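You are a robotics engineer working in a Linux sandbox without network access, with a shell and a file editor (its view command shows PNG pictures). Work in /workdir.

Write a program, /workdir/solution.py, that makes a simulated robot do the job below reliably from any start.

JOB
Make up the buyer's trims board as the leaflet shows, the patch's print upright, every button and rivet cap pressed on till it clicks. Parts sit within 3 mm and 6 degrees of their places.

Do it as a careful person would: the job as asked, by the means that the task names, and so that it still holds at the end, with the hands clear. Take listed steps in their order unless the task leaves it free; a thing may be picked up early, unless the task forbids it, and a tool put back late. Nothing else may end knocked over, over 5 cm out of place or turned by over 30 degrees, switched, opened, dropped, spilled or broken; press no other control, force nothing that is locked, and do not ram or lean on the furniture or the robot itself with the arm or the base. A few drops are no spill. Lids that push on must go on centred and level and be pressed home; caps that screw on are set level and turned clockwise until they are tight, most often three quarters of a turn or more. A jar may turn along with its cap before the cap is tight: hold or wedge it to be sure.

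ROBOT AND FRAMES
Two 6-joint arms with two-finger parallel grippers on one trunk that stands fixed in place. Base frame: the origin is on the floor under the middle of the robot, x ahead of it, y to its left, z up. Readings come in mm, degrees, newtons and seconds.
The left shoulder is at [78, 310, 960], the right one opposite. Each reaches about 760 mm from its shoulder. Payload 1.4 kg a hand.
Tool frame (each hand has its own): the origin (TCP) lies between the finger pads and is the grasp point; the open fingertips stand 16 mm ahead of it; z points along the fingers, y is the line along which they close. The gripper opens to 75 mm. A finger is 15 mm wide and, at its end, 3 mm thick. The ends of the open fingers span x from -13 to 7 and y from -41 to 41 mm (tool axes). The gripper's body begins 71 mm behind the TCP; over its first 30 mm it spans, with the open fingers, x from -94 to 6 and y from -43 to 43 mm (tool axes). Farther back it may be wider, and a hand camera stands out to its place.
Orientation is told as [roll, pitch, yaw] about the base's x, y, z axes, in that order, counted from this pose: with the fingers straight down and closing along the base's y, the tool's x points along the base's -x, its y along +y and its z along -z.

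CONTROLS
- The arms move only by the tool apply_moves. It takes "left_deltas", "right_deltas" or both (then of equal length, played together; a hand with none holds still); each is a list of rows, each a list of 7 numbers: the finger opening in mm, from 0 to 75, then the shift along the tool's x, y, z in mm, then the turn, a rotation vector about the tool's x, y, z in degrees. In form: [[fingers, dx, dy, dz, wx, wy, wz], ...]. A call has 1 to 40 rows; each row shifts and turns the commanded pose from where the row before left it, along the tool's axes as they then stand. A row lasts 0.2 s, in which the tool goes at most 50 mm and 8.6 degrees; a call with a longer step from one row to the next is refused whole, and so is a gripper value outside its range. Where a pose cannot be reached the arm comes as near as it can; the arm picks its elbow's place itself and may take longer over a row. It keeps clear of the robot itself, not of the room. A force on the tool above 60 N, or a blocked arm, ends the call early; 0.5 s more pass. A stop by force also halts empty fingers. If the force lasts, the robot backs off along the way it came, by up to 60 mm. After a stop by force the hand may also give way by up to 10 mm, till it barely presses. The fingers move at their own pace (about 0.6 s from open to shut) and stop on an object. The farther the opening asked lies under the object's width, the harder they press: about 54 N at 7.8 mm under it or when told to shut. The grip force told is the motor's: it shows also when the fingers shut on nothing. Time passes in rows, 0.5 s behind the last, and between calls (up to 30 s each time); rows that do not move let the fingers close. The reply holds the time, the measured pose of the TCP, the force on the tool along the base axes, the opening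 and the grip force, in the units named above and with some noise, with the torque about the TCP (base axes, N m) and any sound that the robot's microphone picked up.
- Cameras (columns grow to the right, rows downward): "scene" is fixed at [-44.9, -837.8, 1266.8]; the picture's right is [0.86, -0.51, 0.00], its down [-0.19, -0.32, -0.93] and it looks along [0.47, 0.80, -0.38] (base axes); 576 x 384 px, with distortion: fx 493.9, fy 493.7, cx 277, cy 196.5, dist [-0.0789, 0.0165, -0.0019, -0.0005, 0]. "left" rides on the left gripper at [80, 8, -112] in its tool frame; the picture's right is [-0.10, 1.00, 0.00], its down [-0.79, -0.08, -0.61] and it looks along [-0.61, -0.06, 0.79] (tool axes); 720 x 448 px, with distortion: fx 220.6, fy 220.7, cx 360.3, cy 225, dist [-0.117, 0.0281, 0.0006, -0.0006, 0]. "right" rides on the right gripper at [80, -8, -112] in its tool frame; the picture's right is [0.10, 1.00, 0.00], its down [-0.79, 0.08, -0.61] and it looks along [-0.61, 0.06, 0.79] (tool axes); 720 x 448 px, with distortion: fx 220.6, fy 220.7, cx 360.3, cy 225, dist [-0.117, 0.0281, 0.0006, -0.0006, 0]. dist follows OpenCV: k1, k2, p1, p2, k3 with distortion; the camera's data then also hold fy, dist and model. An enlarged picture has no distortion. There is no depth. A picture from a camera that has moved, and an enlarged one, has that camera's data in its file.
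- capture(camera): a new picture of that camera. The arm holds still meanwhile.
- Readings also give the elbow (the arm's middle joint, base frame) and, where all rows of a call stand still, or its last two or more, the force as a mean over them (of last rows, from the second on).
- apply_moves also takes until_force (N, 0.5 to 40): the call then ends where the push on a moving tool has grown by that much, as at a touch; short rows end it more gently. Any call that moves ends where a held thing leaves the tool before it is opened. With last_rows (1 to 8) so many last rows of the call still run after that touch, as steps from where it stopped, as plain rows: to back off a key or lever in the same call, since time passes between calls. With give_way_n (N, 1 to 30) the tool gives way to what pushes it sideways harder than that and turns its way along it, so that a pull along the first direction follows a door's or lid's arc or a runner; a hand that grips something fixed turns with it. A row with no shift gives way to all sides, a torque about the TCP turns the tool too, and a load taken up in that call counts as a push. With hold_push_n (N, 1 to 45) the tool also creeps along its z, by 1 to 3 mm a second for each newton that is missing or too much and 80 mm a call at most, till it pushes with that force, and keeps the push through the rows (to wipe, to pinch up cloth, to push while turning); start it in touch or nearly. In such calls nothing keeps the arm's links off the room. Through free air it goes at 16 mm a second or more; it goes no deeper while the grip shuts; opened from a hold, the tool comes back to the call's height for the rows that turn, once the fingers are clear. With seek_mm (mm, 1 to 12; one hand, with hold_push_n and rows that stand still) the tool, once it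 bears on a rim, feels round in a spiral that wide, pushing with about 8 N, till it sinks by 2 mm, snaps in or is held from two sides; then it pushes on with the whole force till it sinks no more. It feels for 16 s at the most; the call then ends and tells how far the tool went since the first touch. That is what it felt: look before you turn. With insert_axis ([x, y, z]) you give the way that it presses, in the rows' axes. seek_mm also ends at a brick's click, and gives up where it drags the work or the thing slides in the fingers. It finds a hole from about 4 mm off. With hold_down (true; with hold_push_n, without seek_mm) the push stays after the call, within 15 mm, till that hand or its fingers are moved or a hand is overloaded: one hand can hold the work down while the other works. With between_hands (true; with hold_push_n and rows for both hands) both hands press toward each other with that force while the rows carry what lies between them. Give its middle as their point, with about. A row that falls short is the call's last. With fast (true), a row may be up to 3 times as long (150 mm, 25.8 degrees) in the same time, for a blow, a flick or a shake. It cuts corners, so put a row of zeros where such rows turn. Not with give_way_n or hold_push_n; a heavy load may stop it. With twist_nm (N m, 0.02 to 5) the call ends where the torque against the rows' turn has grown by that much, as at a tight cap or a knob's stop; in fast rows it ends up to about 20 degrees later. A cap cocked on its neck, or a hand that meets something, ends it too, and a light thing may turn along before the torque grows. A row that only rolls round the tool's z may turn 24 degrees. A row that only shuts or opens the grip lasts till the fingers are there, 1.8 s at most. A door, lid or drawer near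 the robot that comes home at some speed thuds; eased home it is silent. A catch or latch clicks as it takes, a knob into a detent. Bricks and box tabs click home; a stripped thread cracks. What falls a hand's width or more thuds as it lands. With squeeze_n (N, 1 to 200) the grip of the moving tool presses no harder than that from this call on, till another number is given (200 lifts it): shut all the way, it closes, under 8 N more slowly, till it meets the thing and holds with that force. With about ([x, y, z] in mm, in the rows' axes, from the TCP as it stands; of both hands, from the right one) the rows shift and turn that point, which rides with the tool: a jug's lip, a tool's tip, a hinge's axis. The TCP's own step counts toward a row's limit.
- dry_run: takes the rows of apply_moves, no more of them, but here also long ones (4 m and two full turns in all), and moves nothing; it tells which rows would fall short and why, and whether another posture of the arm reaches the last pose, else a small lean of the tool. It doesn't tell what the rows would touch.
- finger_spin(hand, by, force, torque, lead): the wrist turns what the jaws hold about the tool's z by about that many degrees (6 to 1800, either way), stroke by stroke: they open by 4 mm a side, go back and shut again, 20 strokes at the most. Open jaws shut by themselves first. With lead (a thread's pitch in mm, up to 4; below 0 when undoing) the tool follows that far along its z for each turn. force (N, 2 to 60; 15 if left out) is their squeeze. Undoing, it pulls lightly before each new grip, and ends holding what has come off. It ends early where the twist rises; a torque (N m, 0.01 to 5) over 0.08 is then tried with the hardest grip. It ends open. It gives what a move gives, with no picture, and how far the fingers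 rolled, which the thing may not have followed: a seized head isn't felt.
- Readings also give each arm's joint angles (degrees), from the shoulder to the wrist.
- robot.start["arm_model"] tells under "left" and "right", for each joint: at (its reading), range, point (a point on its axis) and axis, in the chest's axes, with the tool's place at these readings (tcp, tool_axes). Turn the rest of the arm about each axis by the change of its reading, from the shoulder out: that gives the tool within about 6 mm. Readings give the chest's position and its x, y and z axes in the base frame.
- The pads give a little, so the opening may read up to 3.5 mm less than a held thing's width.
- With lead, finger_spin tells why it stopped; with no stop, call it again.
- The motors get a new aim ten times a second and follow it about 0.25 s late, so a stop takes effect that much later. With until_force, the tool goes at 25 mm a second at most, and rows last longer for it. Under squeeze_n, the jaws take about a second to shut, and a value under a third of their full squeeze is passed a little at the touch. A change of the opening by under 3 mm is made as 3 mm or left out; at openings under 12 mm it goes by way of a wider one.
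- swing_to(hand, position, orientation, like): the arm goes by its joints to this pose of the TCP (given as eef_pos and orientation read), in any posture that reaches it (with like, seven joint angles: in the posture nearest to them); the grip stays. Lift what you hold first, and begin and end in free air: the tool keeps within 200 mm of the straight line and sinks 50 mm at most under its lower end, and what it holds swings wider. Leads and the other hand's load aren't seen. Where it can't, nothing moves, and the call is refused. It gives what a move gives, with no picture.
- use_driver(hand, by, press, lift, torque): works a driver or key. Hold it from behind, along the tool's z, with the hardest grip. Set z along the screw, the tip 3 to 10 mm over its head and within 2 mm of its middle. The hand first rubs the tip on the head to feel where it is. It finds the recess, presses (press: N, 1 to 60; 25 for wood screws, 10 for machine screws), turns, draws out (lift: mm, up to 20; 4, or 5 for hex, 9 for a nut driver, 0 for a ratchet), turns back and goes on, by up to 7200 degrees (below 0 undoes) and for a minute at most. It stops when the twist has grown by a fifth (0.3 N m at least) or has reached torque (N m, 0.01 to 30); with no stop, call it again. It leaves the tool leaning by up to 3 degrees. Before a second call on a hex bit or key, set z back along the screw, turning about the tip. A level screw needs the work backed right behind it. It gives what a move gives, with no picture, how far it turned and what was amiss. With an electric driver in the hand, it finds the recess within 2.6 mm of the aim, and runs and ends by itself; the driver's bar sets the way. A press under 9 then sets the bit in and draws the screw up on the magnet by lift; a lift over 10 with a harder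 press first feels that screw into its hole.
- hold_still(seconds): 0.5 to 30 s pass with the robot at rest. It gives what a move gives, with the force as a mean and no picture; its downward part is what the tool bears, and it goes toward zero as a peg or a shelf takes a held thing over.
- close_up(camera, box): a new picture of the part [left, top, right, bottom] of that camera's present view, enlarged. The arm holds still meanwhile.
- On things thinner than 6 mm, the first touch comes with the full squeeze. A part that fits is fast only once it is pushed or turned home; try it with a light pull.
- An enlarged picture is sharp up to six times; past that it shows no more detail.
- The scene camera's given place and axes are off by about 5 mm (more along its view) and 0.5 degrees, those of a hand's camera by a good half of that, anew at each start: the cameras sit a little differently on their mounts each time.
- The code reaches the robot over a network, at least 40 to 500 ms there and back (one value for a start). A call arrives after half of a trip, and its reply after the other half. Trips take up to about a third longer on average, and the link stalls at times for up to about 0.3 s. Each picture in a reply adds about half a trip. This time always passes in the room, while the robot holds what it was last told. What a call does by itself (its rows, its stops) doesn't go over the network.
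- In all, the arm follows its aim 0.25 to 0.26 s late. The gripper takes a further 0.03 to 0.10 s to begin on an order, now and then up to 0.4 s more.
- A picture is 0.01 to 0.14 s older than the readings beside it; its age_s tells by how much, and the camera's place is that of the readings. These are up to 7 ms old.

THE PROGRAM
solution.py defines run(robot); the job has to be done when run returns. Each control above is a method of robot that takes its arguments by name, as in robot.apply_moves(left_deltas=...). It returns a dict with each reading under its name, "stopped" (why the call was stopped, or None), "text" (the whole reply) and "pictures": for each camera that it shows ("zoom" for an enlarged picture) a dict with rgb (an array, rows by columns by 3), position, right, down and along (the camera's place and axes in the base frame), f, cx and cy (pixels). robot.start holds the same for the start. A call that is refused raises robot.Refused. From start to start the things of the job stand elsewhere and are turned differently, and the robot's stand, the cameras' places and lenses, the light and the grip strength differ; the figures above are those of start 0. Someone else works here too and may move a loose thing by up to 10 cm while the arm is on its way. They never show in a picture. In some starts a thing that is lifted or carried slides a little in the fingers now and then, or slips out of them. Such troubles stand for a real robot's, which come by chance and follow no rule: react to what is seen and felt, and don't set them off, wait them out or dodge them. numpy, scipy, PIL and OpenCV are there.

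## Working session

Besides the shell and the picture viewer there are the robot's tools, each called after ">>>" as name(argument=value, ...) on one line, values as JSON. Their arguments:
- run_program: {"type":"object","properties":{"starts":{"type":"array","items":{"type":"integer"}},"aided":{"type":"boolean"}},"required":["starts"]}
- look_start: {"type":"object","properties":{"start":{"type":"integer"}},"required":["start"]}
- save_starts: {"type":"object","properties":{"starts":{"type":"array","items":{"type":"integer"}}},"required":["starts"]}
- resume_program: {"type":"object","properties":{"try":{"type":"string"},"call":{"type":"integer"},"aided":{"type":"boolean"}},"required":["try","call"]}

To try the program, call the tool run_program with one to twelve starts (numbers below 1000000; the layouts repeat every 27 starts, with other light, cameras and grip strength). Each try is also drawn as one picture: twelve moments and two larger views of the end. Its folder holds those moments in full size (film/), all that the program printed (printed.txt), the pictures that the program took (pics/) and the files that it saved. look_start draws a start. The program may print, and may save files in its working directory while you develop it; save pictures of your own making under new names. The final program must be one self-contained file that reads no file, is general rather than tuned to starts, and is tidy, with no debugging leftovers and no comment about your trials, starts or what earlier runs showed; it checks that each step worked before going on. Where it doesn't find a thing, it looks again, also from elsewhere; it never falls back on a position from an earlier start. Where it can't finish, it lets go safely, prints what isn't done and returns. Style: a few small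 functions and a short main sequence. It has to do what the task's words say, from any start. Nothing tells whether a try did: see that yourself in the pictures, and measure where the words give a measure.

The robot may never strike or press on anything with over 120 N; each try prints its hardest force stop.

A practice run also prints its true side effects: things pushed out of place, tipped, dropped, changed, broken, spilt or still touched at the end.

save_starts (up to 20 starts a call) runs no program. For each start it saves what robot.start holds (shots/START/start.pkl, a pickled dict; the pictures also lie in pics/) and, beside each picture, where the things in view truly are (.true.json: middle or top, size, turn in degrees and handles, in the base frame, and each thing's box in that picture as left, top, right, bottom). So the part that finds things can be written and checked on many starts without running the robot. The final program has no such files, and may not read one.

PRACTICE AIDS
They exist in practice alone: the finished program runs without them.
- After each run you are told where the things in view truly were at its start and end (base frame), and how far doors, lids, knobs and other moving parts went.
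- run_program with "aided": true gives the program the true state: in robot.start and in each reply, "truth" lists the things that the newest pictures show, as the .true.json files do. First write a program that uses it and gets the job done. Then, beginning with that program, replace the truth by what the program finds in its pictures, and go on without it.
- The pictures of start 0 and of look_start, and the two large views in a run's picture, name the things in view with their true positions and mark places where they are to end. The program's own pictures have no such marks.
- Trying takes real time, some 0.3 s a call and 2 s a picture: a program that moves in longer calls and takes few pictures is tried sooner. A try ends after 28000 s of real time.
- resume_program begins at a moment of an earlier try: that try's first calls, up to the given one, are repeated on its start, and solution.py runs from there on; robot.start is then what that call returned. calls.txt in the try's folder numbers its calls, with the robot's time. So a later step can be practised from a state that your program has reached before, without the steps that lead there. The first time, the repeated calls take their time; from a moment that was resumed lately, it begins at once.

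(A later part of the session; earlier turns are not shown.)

```bash
cd /workdir && sed -n 480,900p solution.py
```

```text
        self.lens = robot.start["pictures"][side]
        self.clicks, self.clicked = 0, False
        self.note(robot.start)
        self.mount = self.told_mount = inverse(self.read) @ camera_pose(self.lens)
        self.aim, self.lean, self.opening = self.read, np.eye(4), OPEN
        self.trail = np.zeros(6)
        self.load = self.held = self.squeeze = None

    @property
    def tool(self):
        return self.read @ self.lean

    def listen(self, reply):
        """Counts the snaps that were heard to take, less those that popped open again."""
        heard = reply["text"].partition("heard")[2].partition("\n")[0]
        change = heard.count("snap") + heard.count("click") - heard.count("pop")
        if change:
            self.clicks, self.clicked = self.clicks + change, change > 0
        return reply

    def note(self, reply):
        angles = Rotation.from_euler("xyz", reply[self.side + "_orientation"], degrees=True)
        self.read = pose(reply[self.side + "_eef_pos"], axes=angles.as_matrix() @ FINGERS_DOWN)
        self.width, self.force = reply[self.side + "_grip_width"], np.array(reply[self.side + "_contact_force"])
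        self.listen(reply)
        if reply["stopped"]:
            self.aim = self.read
            raise Trouble(f"the {self.side} arm {reply['stopped']}")

    def pose_at(self, joints):
        frame = pose(self.base)
        for angle, axis, link in zip(joints, JOINT_AXES, LINKS):
            frame = frame @ pose(axes=turn(axis * angle)) @ pose((link, 0, 0))
        return frame @ WRIST_TO_TOOL

    def joints_for(self, tool):
        """Joint angles for one or many tool poses, and the arm's stretch from shoulder to wrist."""
        wrist = tool @ inverse(WRIST_TO_TOOL)
        x, y, z = (wrist[..., :3, 3] - self.base).T
        swivel = np.arctan2(y, x)
        relative = Rotation.from_rotvec(np.multiply.outer(-swivel, UP)) * Rotation.from_matrix(wrist[..., :3, :3])
        pitch, wag, roll = relative.as_euler("YZX").T
        out, down = np.hypot(x, y) - LINKS[0] - LINKS[3] * np.cos(pitch), -z - LINKS[3] * np.sin(pitch)
        stretch, (upper, fore) = np.hypot(out, down), LINKS[1:3]
        elbow = np.arccos(np.clip((stretch ** 2 - upper ** 2 - fore ** 2) / (2 * upper * fore), -1, 0.98))
        shoulder = np.arctan2(down, out) - np.arctan2(fore * np.sin(elbow), upper + fore * np.cos(elbow))
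        return np.degrees([swivel, shoulder, elbow, pitch - shoulder - elbow, wag, roll]), stretch

    def leeway(self, tool):
        """About how many mm the poses lie inside the arm's range and clear of the robot's platform."""
        (_, shoulder, elbow, wrist, _, roll), stretch = self.joints_for(tool)
        clear = (abs(tool @ HAND_CORNERS)[:, :3] - PLATFORM).max(1).min(1)
        return np.min([clear, 508 - stretch, 3 * (26 - shoulder), 3 * (150 - elbow), 3 * (99 - wrist), 3 * (113 - abs(roll))], 0)

    def bearing(self, aim, force):
        """The command under which the soft joints exert this force at the given pose."""
        joints = self.joints_for(aim)[0]
        slopes = np.array([(self.pose_at(joints + step) - self.pose_at(joints - step))[:3, 3] for step in np.eye(6) / 2])
        return self.pose_at(joints + slopes @ force / JOINT_STIFFNESS)

    def follow(self, aims, rest=1):
        """Plays the commanded poses, one a row, as far as the joints allow."""
        rows = []
        for goal in aims + [aims[-1] if aims else self.aim] * rest:
            goal = self.pose_at(self.joints_for(goal)[0].clip(*JOINT_RANGES))
            for aim in line(self.aim, goal, 45) or [goal]:
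                step = inverse(self.aim) @ aim
                rows.append(np.r_[self.opening, step[:3, 3], turn_of(step)].tolist())
                self.aim = aim
        for first in range(0, len(rows), 40):
            self.note(self.robot.apply_moves(**{self.side + "_deltas": rows[first:first + 40]}))

    def check_reach(self, *aims):
        if self.leeway(np.array(aims)).min() < -6:
            raise Trouble(f"the {self.side} arm cannot reach there")

    def rise(self, height):
        free = shifted(self.aim, UP * min(height, 15))
        self.follow(line(self.aim, free, 3) + line(free, shifted(self.aim, UP * height), 12))

    def grip(self, opening, squeeze=None):
        """Moves the fingers. A limp thing that gives way between them may cut the call short, which does no harm."""
        self.opening, self.squeeze, aim = float(opening), squeeze, self.aim
        rows = [[self.opening, 0, 0, 0, 0, 0, 0]] * 3
        try:
            self.note(self.robot.apply_moves(**{self.side + "_deltas": rows}, squeeze_n=squeeze or 200))
        except Trouble:
            self.follow([aim], 2)

    def travel(self, tool):
        aim = tool @ inverse(self.lean)
        angles = Rotation.from_matrix(aim[:3, :3] @ FINGERS_DOWN).as_euler("xyz", degrees=True)
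        try:
            reply = self.robot.swing_to(hand=self.side, position=aim[:3, 3].tolist(), orientation=angles.tolist())
        except self.robot.Refused:
            return self.follow(line(self.aim, aim, 25))
        self.aim = aim
        self.note(reply)
        self.follow([])

    def come_down(self, tool, height=12.0):
        """Reaches the pose with every joint turning the same way each time, so that friction repeats."""
        aim = self.pose_at(self.joints_for(tool @ inverse(self.lean))[0] + self.trail)
        above = shifted(aim, UP * height)
        self.check_reach(aim, above)
        joints = self.joints_for(above)[0]
        ways = np.where(self.joints_for(aim)[0] - joints < -0.02, -1, 1)
        wound = self.pose_at(joints - 1.5 * ways)
        clear = shifted(self.aim, UP * max(above[2, 3] - self.aim[2, 3], 0))
        self.follow(line(self.aim, clear, 8) + line(clear, wound, 15) + [wound] * 2
                    + [self.pose_at(joints - part * ways) for part in (1, 0.5, 0)] + line(above, aim, 2), 2)

    def learn_trail(self, share):
        """Notes how far the joints have come to rest behind their command."""
        lag = self.joints_for(self.aim)[0] - self.joints_for(self.read)[0]
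        if abs(lag).max() > 4:
            raise Trouble(f"something is in the way of the {self.side} hand")
        self.trail += share * (lag.clip(-2, 2) - self.trail)

    def look(self, points):
        """An enlarged view of the points, with the gripper masked out."""
        lens = self.lens
        size = np.array(lens["rgb"].shape[1::-1])
        matrix = np.array([[lens["f"], 0, lens["cx"]], [0, lens.get("fy", lens["f"]), lens["cy"]], [0, 0, 1]])
        local = carry(inverse(self.tool @ self.mount), points)
        rays = at_height(np.clip(local[:, :2] / np.maximum(local[:, 2:], 1), -2, 2), 1)
        pixels = cv2.projectPoints(rays, np.zeros(3), np.zeros(3), matrix, lens.get("dist"))[0][:, 0].clip(0, size)
        half = np.maximum(np.ptp(pixels, axis=0) / 2, size / 12)
        middle = ((pixels.min(0) + pixels.max(0)) / 2).clip(half, size - half)
        box = np.r_[middle - half, middle + half].round().astype(int).tolist()
        picture = self.listen(self.robot.close_up(camera=self.side, box=box))["pictures"]["zoom"]
        self.read = camera_pose(picture) @ inverse(self.told_mount)
        return View(picture, self.tool @ self.mount).without(carry(self.tool, piece) for piece in self.gripper())

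    def gripper(self):
        """Convex pieces that enclose the fingers and the gripper's body, in the tool's frame."""
        sections = [(16, -5, 2.5), (-3, -21, 6), (-45, -60, 32), (-75, -95, 45)]
        pieces = [[(x, y, z) for x in (8, -95) for y in (-70, 70) for z in (-68, -130)]]
        for side in (-1, 1):
            rings = [[(x, side * (self.width / 2 + y), z) for x in (7, back) for y in (0, thick)]
                     for z, back, thick in sections]
            pieces += [low + high for low, high in zip(rings, rings[1:])]
        return pieces

    def level(self, frame):
        """Takes the thing's plane as level, corrects `tool` for it and returns the thing's corrected pose."""
        pivot = pose(self.tool[:3, 3])
        correction = pivot @ pose(axes=turn(np.degrees(np.cross(frame[:3, 2], UP)))) @ inverse(pivot)
        self.lean = inverse(self.read) @ correction @ self.tool
        return correction @ frame

    def calibrate(self):
        """Finds where the camera truly sits from the open fingertips, seen against changing backgrounds."""
        tips = [TIP + (0, side * (self.width / 2 + 2.15), 0) for side in (-1, 1)]
        brightest, errors = [0, 0], []
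        for yaw, tilt in zip((0, 14, -14, 7, -7, 25, -25, 35, -35), (2, 9, 16, 23, 30, 5, 12, 20, 27)):
            self.travel(pose(self.base + (230, 0, 20), axes=hand_axes(yaw, tilt)))
            planes = []
            for k, tip in enumerate(tips):
                view = self.look(carry(self.tool, [tip]))
                view.rgb = brightest[k] = np.maximum(view.rgb, brightest[k])
                view.camera = self.mount
                ray = fingertip(view, tip)
                planes.append(np.eye(3) - np.outer(ray, ray))
            offsets = np.concatenate([plane @ (tip - self.mount[:3, 3]) for plane, tip in zip(planes, tips)])
            error, miss = np.linalg.lstsq(np.vstack(planes), offsets, rcond=None)[:2]
            errors.append(error)
            if len(errors) > 3 and np.ptp(errors[-3:], axis=0).max() < 0.7 and miss[0] < 2 and length(error) < 18:
                self.mount = shifted(self.mount, error)
                return
        raise Trouble(f"the {self.side} fingertips were not found")


# ---------------------------------------------------------------- finding, taking and setting down

PAD = np.array([3.0, 0, 12.5])
PRESS_FORCES = (5, 10, 16, 24, 33, 42, 49, 55)
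LIFT = 70.0
ARCH = 4.0


def surroundings(shape, frame, margin):
    outline = shape.outline + unit(shape.outline) * margin * 1.4
    return carry(frame, np.vstack([at_height(outline, z) for z in (0, shape.height)]))


def glance(arm, shape, frame, margin):
    view = arm.look(surroundings(shape, frame, margin + 3))
    if arm.load and arm.load is not shape:
        return view.without([surroundings(arm.load, arm.tool @ arm.held, 1)])
    return view


def candidates(arm, shape, guess, reach, twist, others):
    """Places where the thing may lie, each with a view that shows it well."""
    view = glance(arm, shape, guess, reach)
    if reach <= 10 or reach < shape.width and twist < 90:
        yield guess, view
    for frame in search(view.without(others), shape, guess, max(reach, 8), twist, 5):
        yield frame, view if reach < shape.width else glance(arm, shape, frame, 15).without(others)


def locate(arm, shape, guess, reach, twist=8, covers=(), others=(), play=25.0):
    """The thing's pose, looked for within reach of the guess and turned from it by twist at most.

    Others are things that it might be taken for; play tells how far its height may be off.
    """
    slack = (10, 10, play, 0.01, 0.01, 0.01) if shape.round else (30, 30, max(play, 6), 4, 4, 20)
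    best, best_quality = None, 0.7 if shape in STANDS and reach > 8 else 0.6
    for frame, view in candidates(arm, shape, guess, reach, twist, others):
        frame, quality = best_fit(view, shape, frame, min(reach, shape.width / 4, 12), slack, covers)
        if twist >= 90:
            frame, quality = best_fit(view, shape, right_way_round(view, shape, frame), 3, slack, covers)
        if quality > best_quality:
            best, best_quality = frame, quality
        if quality > 0.8:
            break
    if best is None:
        raise Trouble(f"the {shape.name} is not where it was expected")
    return best


def facing(arm, shape, frame):
    """A round thing counts as turned the way that the arm points."""
    x, y = (frame[:3, 3] - arm.base)[:2]
    return pose(frame[:3, 3], np.degrees(np.arctan2(y, x))) if shape.round else frame


def grip_on(shape, yaw, tilt):
    """The tool's pose in the frame of the thing that it grips."""
    axes = hand_axes(yaw, tilt)
    return pose(shape.grip_point - axes @ PAD, axes=axes)


def overhang(shape, grip):
    """How far the fingertips reach below the thing that they grip."""
    ends = [(x, side * shape.width / 2, 16) for x in (7, -4) for side in (-1, 1)]
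    return max(-carry(grip, ends)[:, 2].min(), 0)


def home_in(arm, wanted, look, tolerance, points=(TIP,), height=12.0):
    """Comes down on the wanted pose, which look() sees anew each time, till the tool's points miss it by little."""
    trail = arm.trail.copy()
    for count, leniency in enumerate((1, 1.2, 1.4, 1.6, 2, 2.5, 3.2, 3.6)):
        if length((wanted - arm.tool)[:2, 3]) > 20 and count:
            arm.rise(LIFT - 15)
            arm.travel(shifted(wanted, UP * (LIFT - 15)))
            wanted = look()
        arm.come_down(wanted, height)
        wanted = look()
        miss = length((carry(inverse(wanted) @ arm.tool, points) - points) / tolerance).max()
        arm.learn_trail(max(0.9 / (count + 1), 0.4) if miss < 5 else 0.9)
        if miss < leniency:
            return wanted
    arm.trail = trail
    raise Trouble(f"the {arm.side} hand does not come to rest where it should")


def check_load(arm):
    """Measures anew how the load sits in the fingers."""
    shape, frame = arm.load, arm.tool @ arm.held
    sideways, twist = (0.6, 0.01) if shape.round else (3, 5)
    slack = (sideways, sideways, 3, shape.tilt_slack, shape.tilt_slack, twist)
    frame, quality = best_fit(glance(arm, shape, frame, 6), shape.firm_part, frame, 3, slack)
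    if quality < 0.5 or arm.width < shape.width - 7:
        raise Trouble(f"the {shape.name} does not sit well in the fingers")
    arm.held = inverse(arm.tool) @ frame


def pinch(arm, shape):
    """Shuts the fingers on a limp thing just so far that it arches a little."""
    asked = wanted = shape.width - 1.2
    for _ in range(5):
        arm.grip(asked + 4, shape.squeeze)
        arm.grip(asked, shape.squeeze)
        if abs(arm.width - wanted) < 0.75:
            return
        asked += (wanted - arm.width) / 2


def close_on(arm, shape, frame, grip, look):
    """Grips the thing, over which the hand already hovers. look(frame) sees its pose anew."""
    def wanted(height):
        nonlocal frame
        frame = facing(arm, shape, look(frame))
        return shifted(frame @ grip, UP * height)

    clear = shape.height - shape.grip_point[2] + 12
    tips = [PAD + (0, side * shape.width / 2, 0) for side in (-1, 1)]
    arm.grip(min(shape.width + 16, OPEN))
    above = home_in(arm, shifted(facing(arm, shape, frame) @ grip, UP * clear), lambda: wanted(clear), 3, tips)
    home_in(arm, shifted(above, -UP * clear), lambda: wanted(0), (1.8, 2.2, 1.2), tips, clear + 10)
    arm.rise(3)
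    if shape.limp:
        pinch(arm, shape)
    else:
        arm.grip(0, shape.squeeze)
    return frame


def take(arm, shape, frame, grip, play):
    frame = close_on(arm, shape, frame, grip, lambda guess: locate(arm, shape, guess, 8, play=play))
    if arm.width < shape.width - 7:
        raise Trouble(f"the fingers missed the {shape.name}")
    place = carry(inverse(arm.tool), frame[:3, 3] + UP * ARCH * shape.limp)
    arm.load, arm.held = shape, pose(place * (1, 0, 1), axes=grip[:3, :3].T)
    arm.rise(LIFT)


def lower_onto(arm, seat, look, peg):
    """Lowers the load till its holes are over the pegs of the seat, whose pose look() sees anew.

    The camera judges distance worst, so further tries aim a little nearer and farther.
    A limp thing gets no farther than onto the pegs' points, and slides down when it is let go.
    """
    def above(seat):
        return shifted(facing(arm, shape, seat), UP * (peg + 2.5) + ahead * (nudge + 0.6 * shape.limp)) @ inverse(arm.held)

    shape, ahead = arm.load, unit(np.cross(arm.tool[:3, 1], UP))
    check_load(arm)
    for nudge in (0, 0, 1.2, -1.2):
        wanted = home_in(arm, above(seat), lambda: above(look()), (0.9, 0.9, 2), carry(arm.held, shape.holes))
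        sink = peg + 3 - overhang(shape, inverse(arm.held))
        arm.come_down(shifted(wanted, -UP * sink), sink + 12)
        if arm.clicked:
            return
        seat = look()
        check_load(arm)
        miss = carry(inverse(seat) @ arm.tool @ arm.held, shape.holes) - shape.holes
        depth = min(0.7 if shape.limp else 1.8, sink - 4.5)
        if arm.clicked or miss[:, 2].max() < peg - depth and length(miss[:, :2]).max() < 2.2:
            return
    raise Trouble(f"the {shape.name} does not go over its pins")


def push_home(arm, forces):
    """Presses straight down where the hand rests, harder and harder till a click is heard."""
    rest = arm.aim
    with contextlib.suppress(Trouble):
        for force in itertools.takewhile(lambda _: not arm.clicked, forces):
            arm.follow(line(arm.aim, arm.bearing(rest, -UP * force), 4), 2)
    if arm.aim is not rest:
        arm.follow(line(arm.aim, arm.bearing(rest, -UP * 3 * arm.clicked), 6))


def touch_down(arm, tool):
    """Lowers the hand, from a little above the pose, till it bears on something."""
    arm.come_down(shifted(tool, UP * 18))
    free_lag = (arm.read - arm.aim)[2, 3]
    for _ in range(14):
        arm.follow(line(arm.aim, shifted(arm.aim, -UP * 4), 2))
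        if (arm.read - arm.aim)[2, 3] > free_lag + 4:
            return


def let_go(arm):
    """Opens gently, rises, and then opens all the way so that nothing stays hanging in the fingers."""
    width, arm.load = max(arm.width, arm.load.width), None
    arm.grip(width + 3)
    arm.grip(min(width + 10, OPEN))
    arm.rise(45)
    arm.grip(OPEN)


# ---------------------------------------------------------------- the bench

TILTS = np.arange(0, 41, 5)
VIEWPOINTS = [(225, 0, 55, 18), (300, 90, 40, 28), (270, -90, 10, 22)]
OUT_OF_REACH = 1000.0
DETOUR = 35.0
FINGER_ROOM = 35.0
CARD_HEIGHT = 11.5
CELL = 5.0


class Part:
    """A thing to mount. It lies at `slot` in the frame of `stand` and belongs at `seat` on the board."""

    def __init__(self, shape, stand, slot, seat, peg, colour=None):
        self.shape, self.stand, self.slot, self.seat, self.peg = shape, stand, pose(slot), pose(seat), peg
        self.tone = shape.tone if colour is None else tone(colour)
        self.clicks, self.presses = seat[2] > 0, 0
        self.loose = self.seated = self.done = False


def leaflet():
    """The parts in the order in which they go on."""
    samples = [(POCKET, (62, -36), (22, -24)), (PATCH, (62, 53), (55, 55)), (ZIP, (-19, 0), (-40, 6)), (FLY, (-83, 0), (-94, 6))]
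    buttons = zip((GOLD, SILVER, BLACK, RED), (25, -75, 75, -25), (60, 24, -12, -48))
    caps = zip([(-75, -5), (-25, -5), (25, -5), (75, -5), (-25, 50), (25, 50)],
               [(-40, 73), (-40, -61), (26.5, 55), (83.5, 55), (3, -6), (41, -6)])
    spools = [(-75, -6, (170, 115, 30)), (75, -54, (35, 60, 100))]
    return ([Part(shape, REST, (*slot, 17), (*seat, 0), 9.6) for shape, slot, seat in samples]
            + [Part(shape, TRAY, (x, -60, 17.5), (-94, y, 4), 5.6) for shape, x, y in buttons]
            + [Part(CAP, TRAY, (*slot, 17.4), (*seat, 4), 5.6) for slot, seat in caps]
            + [Part(SPOOL, TRAY, (x, 50, 10.5), (92, y, 0), 27, colour) for x, y, colour in spools])


def gap_to(stand, frame, points):
    return (abs(carry(inverse(frame), points)[..., :2]) - stand.outline.max(0)).max(-1)


class Bench:
    """The arms, the parts, and where the board and the two trays were last seen."""

    def __init__(self, robot):
        self.arms = [Arm(robot, "left"), Arm(robot, "right")]
        self.parts, self.places, self.busy = leaflet(), {TABLE: pose()}, None
        self.slid = {BOARD: np.zeros(3), REST: np.zeros(3)}
        self.tried, self.choice = {}, None

    def place_of(self, part):
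        return self.places[part.stand] @ part.slot

    def stand_under(self, frame):
        return next((stand for stand in STANDS if gap_to(stand, self.places[stand], frame[:3, 3]) < 0), TABLE)

    def engage(self, arm):
        """Makes this the working arm and draws the other one back."""
        if self.busy not in (None, arm):
            outward = np.sign(self.busy.base[1])
```

```bash
cd /workdir && sed -n 900,1340p solution.py
```

```text
            outward = np.sign(self.busy.base[1])
            self.busy.travel(pose(self.busy.base + (190, outward * 160, 40), axes=hand_axes(outward * 40, 10)))
        self.busy = arm
        return arm

    def overlook(self, place, choice=0):
        """Brings a camera high over the place, at one of several viewpoints, and returns its arm."""
        arms = sorted(self.arms, key=lambda arm: (not arm.load, length((place - arm.base)[:2])))
        arm = self.engage(arms[0])
        ahead, aside, height, tilt = VIEWPOINTS[choice]
        viewpoint = arm.base + (ahead, np.clip(place[1] + aside - arm.base[1], -300, 300), height)
        x, y = (place - viewpoint)[:2]
        if arm.opening < OPEN and not arm.load:
            arm.grip(OPEN)
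        arm.travel(pose(viewpoint, axes=hand_axes(np.degrees(np.arctan2(y, max(x, 0) + 150)), tilt)))
        return arm

    def see(self, stand, reach=8):
        """The stand's pose in a new picture from the working arm, which is levelled by it."""
        covers = [surroundings(part.shape, part.slot, 1) for part in self.parts if part.stand is stand]
        try:
            frame = locate(self.busy, stand, self.places[stand], reach, 8 + reach / 5, covers)
            self.places[stand] = self.busy.level(frame)
        except Trouble:
            if reach > 100:
                raise
            return self.see(stand, 130 if reach > 8 else 35)
        return self.places[stand]

    def survey(self):
        """Finds the board, then the sample rest to its left and the rivet tray to its right."""
        self.seek(BOARD, pose(np.mean([arm.base for arm in self.arms], axis=0) + (400, 10, -210)), 320)
        beside = self.places[BOARD][:3, 3] - UP * CARD_HEIGHT
        for stand, side in ((REST, 1), (TRAY, -1)):
            self.seek(stand, pose(beside + (0, side * 290, 0)), 220)
        self.sort_colours()

    def seek(self, stand, guess, reach):
        """Looks for the stand from one viewpoint after the other, each time more widely."""
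        for choice in range(3):
            view = glance(self.overlook(guess[:3, 3], choice), stand, guess, reach + 80 * choice)
            for rough in search(view, stand, guess, reach + 80 * choice, 90, 5):
                merit, self.places[stand] = self.orient(stand, rough)
                if merit > 1.35:
                    return self.see(stand)
        raise Lost(f"the {stand.name} is not to be seen")

    def orient(self, stand, rough):
        """Of the four ways round that the stand may lie, the one where edges and colours suit best, with its merit."""
        def colours(frame):
            if stand is BOARD:
                return mark_contrast(view, stand, frame)
            return np.mean([colour_match(view, part.shape, frame @ part.slot) for part in self.parts if part.stand is stand])

        view = glance(self.busy, stand, rough, 40)
        fits = [best_fit(view, stand, start, 12, (30, 30, 25, 4, 4, 20))
                for yaw in range(0, 360, 90) for start in search(view, stand, rough @ pose(yaw=yaw), 40, 8)]
        return max([(quality + colours(frame), frame) for frame, quality in fits], key=lambda result: result[0], default=(0, rough))

    def sort_colours(self):
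        """Tells by their colours which button and which spool waits where on the tray."""
        tray = self.places[TRAY]
        view = glance(self.busy, TRAY, tray, 10)
        towards = unit(carry(inverse(tray), view.camera[:3, 3]) * (1, 1, 0))
        for shapes, patch in (((GOLD, SILVER, BLACK, RED), at_height(circle(5.5, 12), 10)),
                              ((SPOOL,), [towards * 12 + UP * z for z in range(8, 24)])):
            group = [part for part in self.parts if part.shape in shapes]
            seen = [(part.slot, tone(view.colours(view.project(carry(tray @ part.slot, patch))[None]).mean((0, 1))))
                    for part in group]
            best = min(itertools.permutations(seen), key=lambda order: sum(
                length((shade - part.tone) / (1, 0.15, 0.15)) ** 2 for part, (_, shade) in zip(group, order)))
            for part, (slot, _) in zip(group, best):
                part.slot = slot

    def bare_table(self, stand):
        """Points on the table round the stand, at which of them nothing is seen to stand, and their gaps to the stand."""
        arm = self.overlook(self.places[stand][:3, 3])
        frame = self.see(stand, 35)
        steps = np.arange(-400, 401, CELL)
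        points = at_height(np.stack(np.meshgrid(steps, steps), -1), -CARD_HEIGHT * (stand is BOARD)) + frame[:3, 3]
        gap = gap_to(stand, frame, points)
        bare = np.zeros(gap.shape, bool)
        for opening in (0, OPEN):
            view = glance(arm, stand, frame, 300)
            pixels = view.project(points)
            tones, shown = cv2.medianBlur(tone(view.colours(pixels)), 3), view.shows(pixels)
            table = np.median(tones[shown & (gap > 20) & (gap < 90)], axis=0)
            bare |= shown & (likeness(tones, table, (0.6, 0.03, 0.035)) > 0.5)
            if arm.load:
                break
            arm.grip(opening, 20)
        return points, bare, gap

    def efforts(self, shape, frame, lying=False):
        """For each arm and each way to grip the thing at this pose, how awkward that is.

        Fingers that cannot reach below a flat thing hold it well only when they stand nearly upright.
        """
        shallow = shape.limp or lying and not shape.round
        leaning = (abs(TILTS - 6) / 5) ** 2 * (3 if lying else 1) if shallow else (abs(TILTS - 8) / 12) ** 3
        slant = np.add.outer(np.abs(shape.grip_yaws) / 10 * shape.round, leaning).ravel()
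        rows = []
        for arm in self.arms:
            tools = facing(arm, shape, levelled(frame)) @ grips(shape)
            room = np.minimum(arm.leeway(tools) - 8, arm.leeway(shifted(tools, UP * LIFT)))
            rows.append(np.where(room > 0, slant + (25 / (room.clip(0) + 2)) ** 2, OUT_OF_REACH))
        return np.array(rows)

    def ends(self, part, places):
        return (self.efforts(part.shape, places[part.stand] @ part.slot, part.loose),
                self.efforts(part.shape, places[BOARD] @ part.seat))

    def work_left(self, places):
        """How awkward the parts that are still to be mounted are, with the stands at these places."""
        pairs = [self.ends(part, places) for part in self.parts if not part.done]
        gaps = [gap_to(stand, places[stand], surroundings(part.shape, part.slot, 0)).min()
                for stand in STANDS for part in self.parts if part.stand is TABLE]
        crowding = sum(max(FINGER_ROOM - gap, 0) ** 2 / 3 for gap in gaps)
        return crowding + sum(min((start + end).min(), start.min() + end.min() + DETOUR) for start, end in pairs)

    def easiest(self, shape, efforts):
        """The arm and the grip of least effort. Grips that this step has tried already count as harder."""
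        if efforts.min() >= OUT_OF_REACH:
            raise Trouble("neither arm reaches there")
        tries = self.tried.setdefault(shape, np.zeros((2, len(shape.grip_yaws))))
        self.choice = arm, way = np.unravel_index((efforts + 3 * tries.repeat(len(TILTS), 1) ** 2).argmin(), efforts.shape)
        tries[arm, way // len(TILTS)] += 1
        return self.engage(self.arms[arm]), grips(shape)[way]

    def handle(self, stand):
        """What the stand is slid by: the board's middle pin, or the block on which the pocket lay."""
        return ({BOARD: CAPPED_PIN, REST: BLOCK} if self.parts[0].done else {BOARD: PIN}).get(stand)

    def slide_efforts(self, stand, way):
        return sum(self.efforts(self.handle(stand), shifted(self.places[stand], part * way)) for part in (0, 1))

    def best_way(self, stand, cost):
        """The shift of least cost by which an arm can slide the stand over bare table."""
        points, bare, gap = self.bare_table(stand)
        obstacles = cv2.morphologyEx(np.uint8(~bare & (gap > 22)), cv2.MORPH_OPEN, np.ones((7, 7)))
        room = cv2.erode(cv2.distanceTransform(1 - obstacles, cv2.DIST_L2, 3) * CELL, np.uint8(gap < 0))
        middle = np.array(gap.shape) // 2
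        best, least = np.zeros(3), cost(np.zeros(3))
        for cell in np.argwhere(room[::4, ::4] > CELL) * 4:
            way = points[tuple(cell)] - points[tuple(middle)]
            space = room[tuple(np.int32(np.linspace(middle, cell, 20)).T)].min()
            if space > CELL and length(way) < 230 and self.slide_efforts(stand, way).min() < OUT_OF_REACH:
                total = cost(way) + 300 / min(space, 25)
                if total < least:
                    best, least = way, total
        return best

    def draw_near(self, stand):
        """Slides the stand to where the arms reach its parts, if that is worth it."""
        def work(way):
            return self.work_left({**self.places, stand: shifted(self.places[stand], way)}) + length(way) / 3

        worth = work(np.zeros(3)) - DETOUR
        if self.handle(stand) and worth > 0 and min(map(work, at_height([*circle(60, 8), *circle(140, 8)], 0))) < worth:
            self.slide(stand, self.best_way(stand, work))

    def put_back(self, stand):
        for _ in range(2):
            if length(self.slid[stand]) > 30:
                self.slide(stand, self.best_way(stand, lambda way: 2 * length(way + self.slid[stand])))

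    def slide(self, stand, way):
        """Slides the stand by its handle, as far as it follows."""
        if not way.any():
            return
        handle = self.handle(stand)
        arm, grip = self.easiest(handle, self.slide_efforts(stand, way))
        arm.travel(shifted(levelled(self.places[stand]) @ grip, UP * LIFT))
        start = close_on(arm, handle, self.see(stand, 35), grip, lambda _: self.see(stand))[:3, 3]
        earlier = self.slid[stand]
        for step in line(arm.aim, shifted(arm.aim, way + 80 * unit(way)), 15):
            pad = carry(arm.tool, PAD)
            arm.follow(line(arm.aim, arm.bearing(step, -UP * (5 if stand is BOARD else 2)), 5))
            self.places[stand] = shifted(self.places[stand], carry(arm.tool, PAD) - pad)
            slip = carry(arm.tool, PAD) - carry(self.see(stand, 35), handle.grip_point)
            moved = (self.places[stand][:3, 3] - start) * (1, 1, 0)
            self.slid[stand] = earlier + moved
            if length(slip) > 10 + handle.width / 4 or moved @ unit(way) > length(way) - 3:
                break
        arm.follow(line(arm.aim, arm.read, 5))
        arm.grip(handle.width + 14)
        arm.rise(LIFT)
        self.see(stand, 35)

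    def free_spot(self, shape, start, end, berth=0):
        """A pose on bare table that suits a grip from start and another one on to end, if possible berth away from the board."""
        points, bare, _ = self.bare_table(BOARD)
        room = cv2.distanceTransform(np.uint8(bare), cv2.DIST_L2, 3) * CELL
        places = [place for place in points[::5, ::5][room[::5, ::5] > shape.width / 2 + 15]
                  if min(length((place - arm.base)[:2]) for arm in self.arms) < 480]
        best, least = None, OUT_OF_REACH
        for place, yaw in itertools.product(places, range(0, 1 if shape.round else 360, 20)):
            spot = pose(place, yaw)
            cells = (carry(spot, shape.cloud if shape.round else shape.points) - points[0, 0])[:, 1::-1] / CELL
            space = room[tuple(np.int32(cells.round()).clip(0, len(room) - 1).T)].min()
            if space > 12:
                gap = gap_to(BOARD, self.places[BOARD], place)
                effort = ((start + 3 * self.efforts(shape, spot)).min() + (3 * self.efforts(shape, spot, True) + end).min()
                          + 200 / min(space, 50) + gap / 50 + max(berth - gap, 0) / 4)
                if effort < least:
                    best, least = spot, effort
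        if best is None:
            raise Trouble(f"there is no room to set the {shape.name} down")
        return best

    def fetch(self, part, efforts):
        """Picks the part up with the easiest grip."""
        shape, frame = part.shape, self.place_of(part)
        arm, grip = self.easiest(shape, efforts)
        arm.travel(shifted(facing(arm, shape, frame) @ grip, UP * LIFT))
        arm.grip(OPEN)
        if shape.round and part.stand is not TABLE:
            frame = self.see(part.stand, 35) @ part.slot
        else:
            frame = locate(arm, shape, frame, 40, 25, others=self.look_alikes(part), play=18)
            if right_way_round(glance(arm, shape, frame, 5), shape, frame) is not frame:
                part.loose = True
                raise Trouble(f"the {shape.name} lies the other way round")
        if part.loose or shape.limp:
            grip = shifted(grip, UP * max(overhang(shape, grip) - 0.3, 0))
        take(arm, shape, frame, grip, 6 if part.loose else 0.35)

    def release(self, part):
        """Opens the fingers and notes that the part lies about where they held it."""
        part.stand, part.slot, part.loose = TABLE, levelled(self.busy.tool @ self.busy.held), True
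        let_go(self.busy)

    def lay_down(self, part, spot):
        """Sets the load down on the table."""
        arm = self.busy
        tool = facing(arm, part.shape, spot) @ grips(part.shape)[self.choice[1]]
        arm.travel(shifted(tool, UP * (LIFT + 10)))
        touch_down(arm, tool)
        self.release(part)

    def put_aside(self, part):
        """Sets the load down wherever the grip on it allows."""
        start, end = self.ends(part, self.places)
        start[:] = OUT_OF_REACH
        start[self.choice] = 0
        self.lay_down(part, self.free_spot(part.shape, start, end.clip(0, 100), 170))

    def set_on(self, part):
        """Sets the load on its seat."""
        arm = self.busy
        seat = facing(arm, part.shape, levelled(self.places[BOARD]) @ part.seat)
        tool = seat @ inverse(arm.held)
        arm.check_reach(tool)
        arm.travel(shifted(tool, UP * LIFT))
        lower_onto(arm, self.see(BOARD, 35) @ part.seat, lambda: self.see(BOARD) @ part.seat, part.peg)
        if part.clicks:
            push_home(arm, (4, 9, 15))
        self.release(part)

    def check_seat(self, part):
        """Notes whether the part is home, by its click or by sight, and else whether a press may get it there."""
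        arm, shape = self.busy, part.shape
        part.stand, part.slot, part.seated, part.done = BOARD, part.seat, False, part.clicks and arm.clicked
        if not part.done:
            board = self.see(BOARD)
            part.slot = inverse(board) @ locate(arm, shape, board @ part.seat, 4, play=6)
            miss = carry(inverse(part.seat) @ part.slot, shape.holes) - shape.holes
            on_pegs = length(miss[:, :2]).max() < (3.5 if shape.round else 2.5)
            part.seated = on_pegs and part.presses < (9 if part.clicks else 2)
            part.done = arm.clicked if part.clicks else on_pegs and miss[:, 2].max() < (4 if shape.round else 2)
        arm.clicked = False

    def press(self, part):
        """Presses a part that sits on its pegs home with the shut fingertips, at or beside its highest hole.

        Upright fingers press with the flat of their ends; the more they lean, the more it is with their rear edge.
        """
        shape = part.shape
        heights = carry(inverse(part.seat) @ part.slot, shape.holes)[:, 2]
        hole = shape.holes[heights.argmax()]
        top = pose(carry(part.seat, hole + 15 * unit(shape.holes.mean(0) - hole) + UP * shape.height))
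        arm, grip = self.easiest(CAP, self.efforts(CAP, self.places[BOARD] @ top) + np.tile(TILTS / 6, len(CAP.grip_yaws)))
        tool = facing(arm, CAP, self.places[BOARD] @ top) @ grip
        contact = (min(3 + (180 - slope_of(grip)) / 4, 7), 0, 16)
        height = heights.max() + (4 if shape.round else 7)

        def above(board):
            return pose((board @ top)[:3, 3] + UP * height - tool[:3, :3] @ contact, axes=tool[:3, :3])

        arm.travel(shifted(tool, UP * LIFT))
        arm.grip(0, 20)
        arm.clicked = False
        wanted = home_in(arm, above(self.see(BOARD, 35)), lambda: above(self.see(BOARD)), (1, 1.2, 3))
        arm.come_down(shifted(wanted, -UP * (height + 2)), height + 14)
        push_home(arm, PRESS_FORCES[:6 + part.presses] if part.clicks else (4,))
        arm.rise(45)

    def move(self, part):
        """Picks the part up for its seat or, if no one grip serves for that, carries it to a free spot on the way."""
        for stand in self.slid:
            self.draw_near(stand)
        start, end = self.ends(part, self.places)
        if (start + end).min() <= start.min() + end.min() + DETOUR:
            return self.fetch(part, start + end)
        spot = self.free_spot(part.shape, start, end)
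        self.fetch(part, start + self.efforts(part.shape, spot) * 3)
        self.lay_down(part, spot)

    def look_alikes(self, part):
        return [surroundings(other.shape, self.place_of(other), 3) for other in self.parts
                if other is not part and other.shape.round and part.shape.round]

    def hunt(self, part):
        """Looks for a part that may have strayed: where it was last, then all over the bench."""
        last = self.place_of(part)
        regions = [(last[:3, 3], 130)] + [(self.places[stand][:3, 3], 280) for stand in STANDS]
        for choice, (middle, reach) in itertools.product(range(3), regions):
            arm = self.overlook(middle, choice)
            distances = {stand: length((self.places[stand][:3, 3] - middle)[:2]) for stand in STANDS}
            for stand in sorted(STANDS, key=distances.get)[1::-1]:
                with contextlib.suppress(Trouble):
                    self.see(stand, 35)
            height = self.places[stand][2, 3] - CARD_HEIGHT * (stand is BOARD) + (8 if part.loose else part.slot[2, 3])
            with contextlib.suppress(Trouble):
                frame = locate(arm, part.shape, pose((*middle[:2], height)), reach, 180,
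                               others=self.look_alikes(part), play=0.01 if part.shape.round else 12)
                if part.loose or length((frame - self.place_of(part))[:2, 3]) > 12:
                    part.stand, part.loose = self.stand_under(frame), True
                    part.slot = inverse(self.places[part.stand]) @ frame
                return
        raise Lost(f"the {part.shape.name} is nowhere to be seen")

    def lift_clear(self):
        """Raises the working hand over the things, open unless it holds a loose part."""
        arm = self.busy
        if arm.load and arm.clicked:
            let_go(arm)
        if not arm.load and arm.squeeze and arm.width > 1:
            arm.grip(min(arm.width + 12, OPEN))
        height = self.places[BOARD][2, 3] + LIFT + 20 - arm.aim[2, 3]
        if height > 5:
            arm.rise(height)

    def take_stock(self, part, failures):
        """After a step that failed, finds out anew where the board and the part are."""
        arm = self.busy
        if arm.load and arm.width < 3:
            self.release(part)
        self.overlook(self.places[BOARD][:3, 3], (failures - 1) % 3)
        self.see(BOARD, 35)
        if arm.load and failures > 1:
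            self.put_aside(part)
            self.lift_clear()
        if not arm.load and not part.seated:
            self.hunt(part)

    def next_step(self, part):
        if self.busy.load:
            self.set_on(part)
            part.presses = 0
        elif part.seated:
            self.press(part)
            part.presses += 1
        else:
            return self.move(part)
        self.check_seat(part)

    def mount(self, part):
        """Works on the part, step by step, till it is home."""
        self.tried, failures = {}, 0
        for _ in range(24):
            try:
                self.lift_clear()
                if self.busy.clicked:
                    self.check_seat(part)
                if part.done:
                    return
                if failures:
                    self.take_stock(part, failures)
                self.next_step(part)
                failures = 0
            except Trouble as trouble:
                failures += 1
        raise Lost(f"the {part.shape.name} cannot be got home")

    def clicks_missing(self):
        return sum(part.clicks and part.done for part in self.parts) > sum(arm.clicks for arm in self.arms)

    def press_popped(self):
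        """If a snap was heard to pop open later on, presses the parts once more till it clicks again."""
        for part in sorted(self.parts, key=lambda part: length(part.seat[:2, 3])):
            if part.clicks and part.done and self.clicks_missing():
                with contextlib.suppress(Trouble):
                    self.press(part)
                self.lift_clear()

    def clear_up(self):
        """Sets any load down, slides the stands back and draws the arms clear."""
        def unload():
            if self.busy.load:
                self.put_aside(next(part for part in self.parts if not part.done))

        self.tried = {}
        for step in (unload, self.press_popped, lambda: self.put_back(REST), lambda: self.put_back(BOARD),
                     self.press_popped, lambda: self.engage(None)):
            for _ in range(3):
                with contextlib.suppress(Trouble):
                    self.lift_clear()
                    step()
                    break


@functools.cache
def grips(shape):
    return np.array([grip_on(shape, yaw, tilt) for yaw in shape.grip_yaws for tilt in TILTS])


def make_up(bench):
    for arm in bench.arms:
        bench.engage(arm).calibrate()
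    bench.survey()
    try:
        for part in bench.parts:
            bench.mount(part)
    finally:
        bench.clear_up()


def run(robot):
    bench = Bench(robot)
    try:
        make_up(bench)
    except (Trouble, Lost) as reason:
        print("Stopped:", reason)
    left = [part.shape.name for part in bench.parts if not part.done] + ["a snap that popped"] * bench.clicks_missing()
    print("Not done: " + ", ".join(left) if left else "The board is made up.")
```

```bash
cd /workdir && cat clean.py
```

```text
import glob,re,ast,collections
s=''.join(open(f).read() for f in sorted(glob.glob('/workdir/src/[a-f]_*.py')))
out=[l for l in s.split('\n') if not re.match(r'\s*(say\(|_dump|before = arm\.read|if part\.slot is not slot: say)',l)]
s=re.sub(r'\n{4,}','\n\n\n','\n'.join(out))
assert 'say(' not in s and '_dump' not in s
t=ast.parse(s)
names=collections.Counter(re.findall(r'[A-Za-z_]\w*',re.sub(r'""".*?"""','',s,flags=re.S)))
defs={n.name for n in ast.walk(t) if isinstance(n,(ast.FunctionDef,ast.ClassDef))}|{n.id for n in ast.walk(t) if isinstance(n,ast.Name) and isinstance(n.ctx,ast.Store)}|{n.attr for n in ast.walk(t) if isinstance(n,ast.Attribute) and isinstance(n.ctx,ast.Store)}|{n.arg for n in ast.walk(t) if isinstance(n,ast.arg)}
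print('once:',[d for d in defs if names[d]<2])
for f in ast.walk(t):
    if isinstance(f,ast.FunctionDef):
        st={n.id for n in ast.walk(f) if isinstance(n,ast.Name) and isinstance(n.ctx,ast.Store)}|{a.arg for a in f.args.args}
        ld={n.id for n in ast.walk(f) if isinstance(n,ast.Name) and isinstance(n.ctx,ast.Load)}
        u=st-ld-{'_','self'}
        if u: print('unused in',f.name,u)
open('/workdir/solution.py','w').write(s)
print(s.count('\n'),'lines; longest',max(map(len,s.split('\n'))))
```

```bash
cd /workdir && sed -i "s/^assert 'say(' not in s/s=s.replace('except Trouble as trouble:','except Trouble:')\nassert 'say(' not in s/" clean.py && python3 clean.py && grep -n "trouble\b" solution.py; cp -r src src_ctx8; python3 -c "import ast;ast.parse(open('solution.py').read())"; md5sum solution.py
```

```text
once: ['run']
1335 lines; longest 132
5548c9d6549dc950ada03ab0e382c22b  solution.py
```

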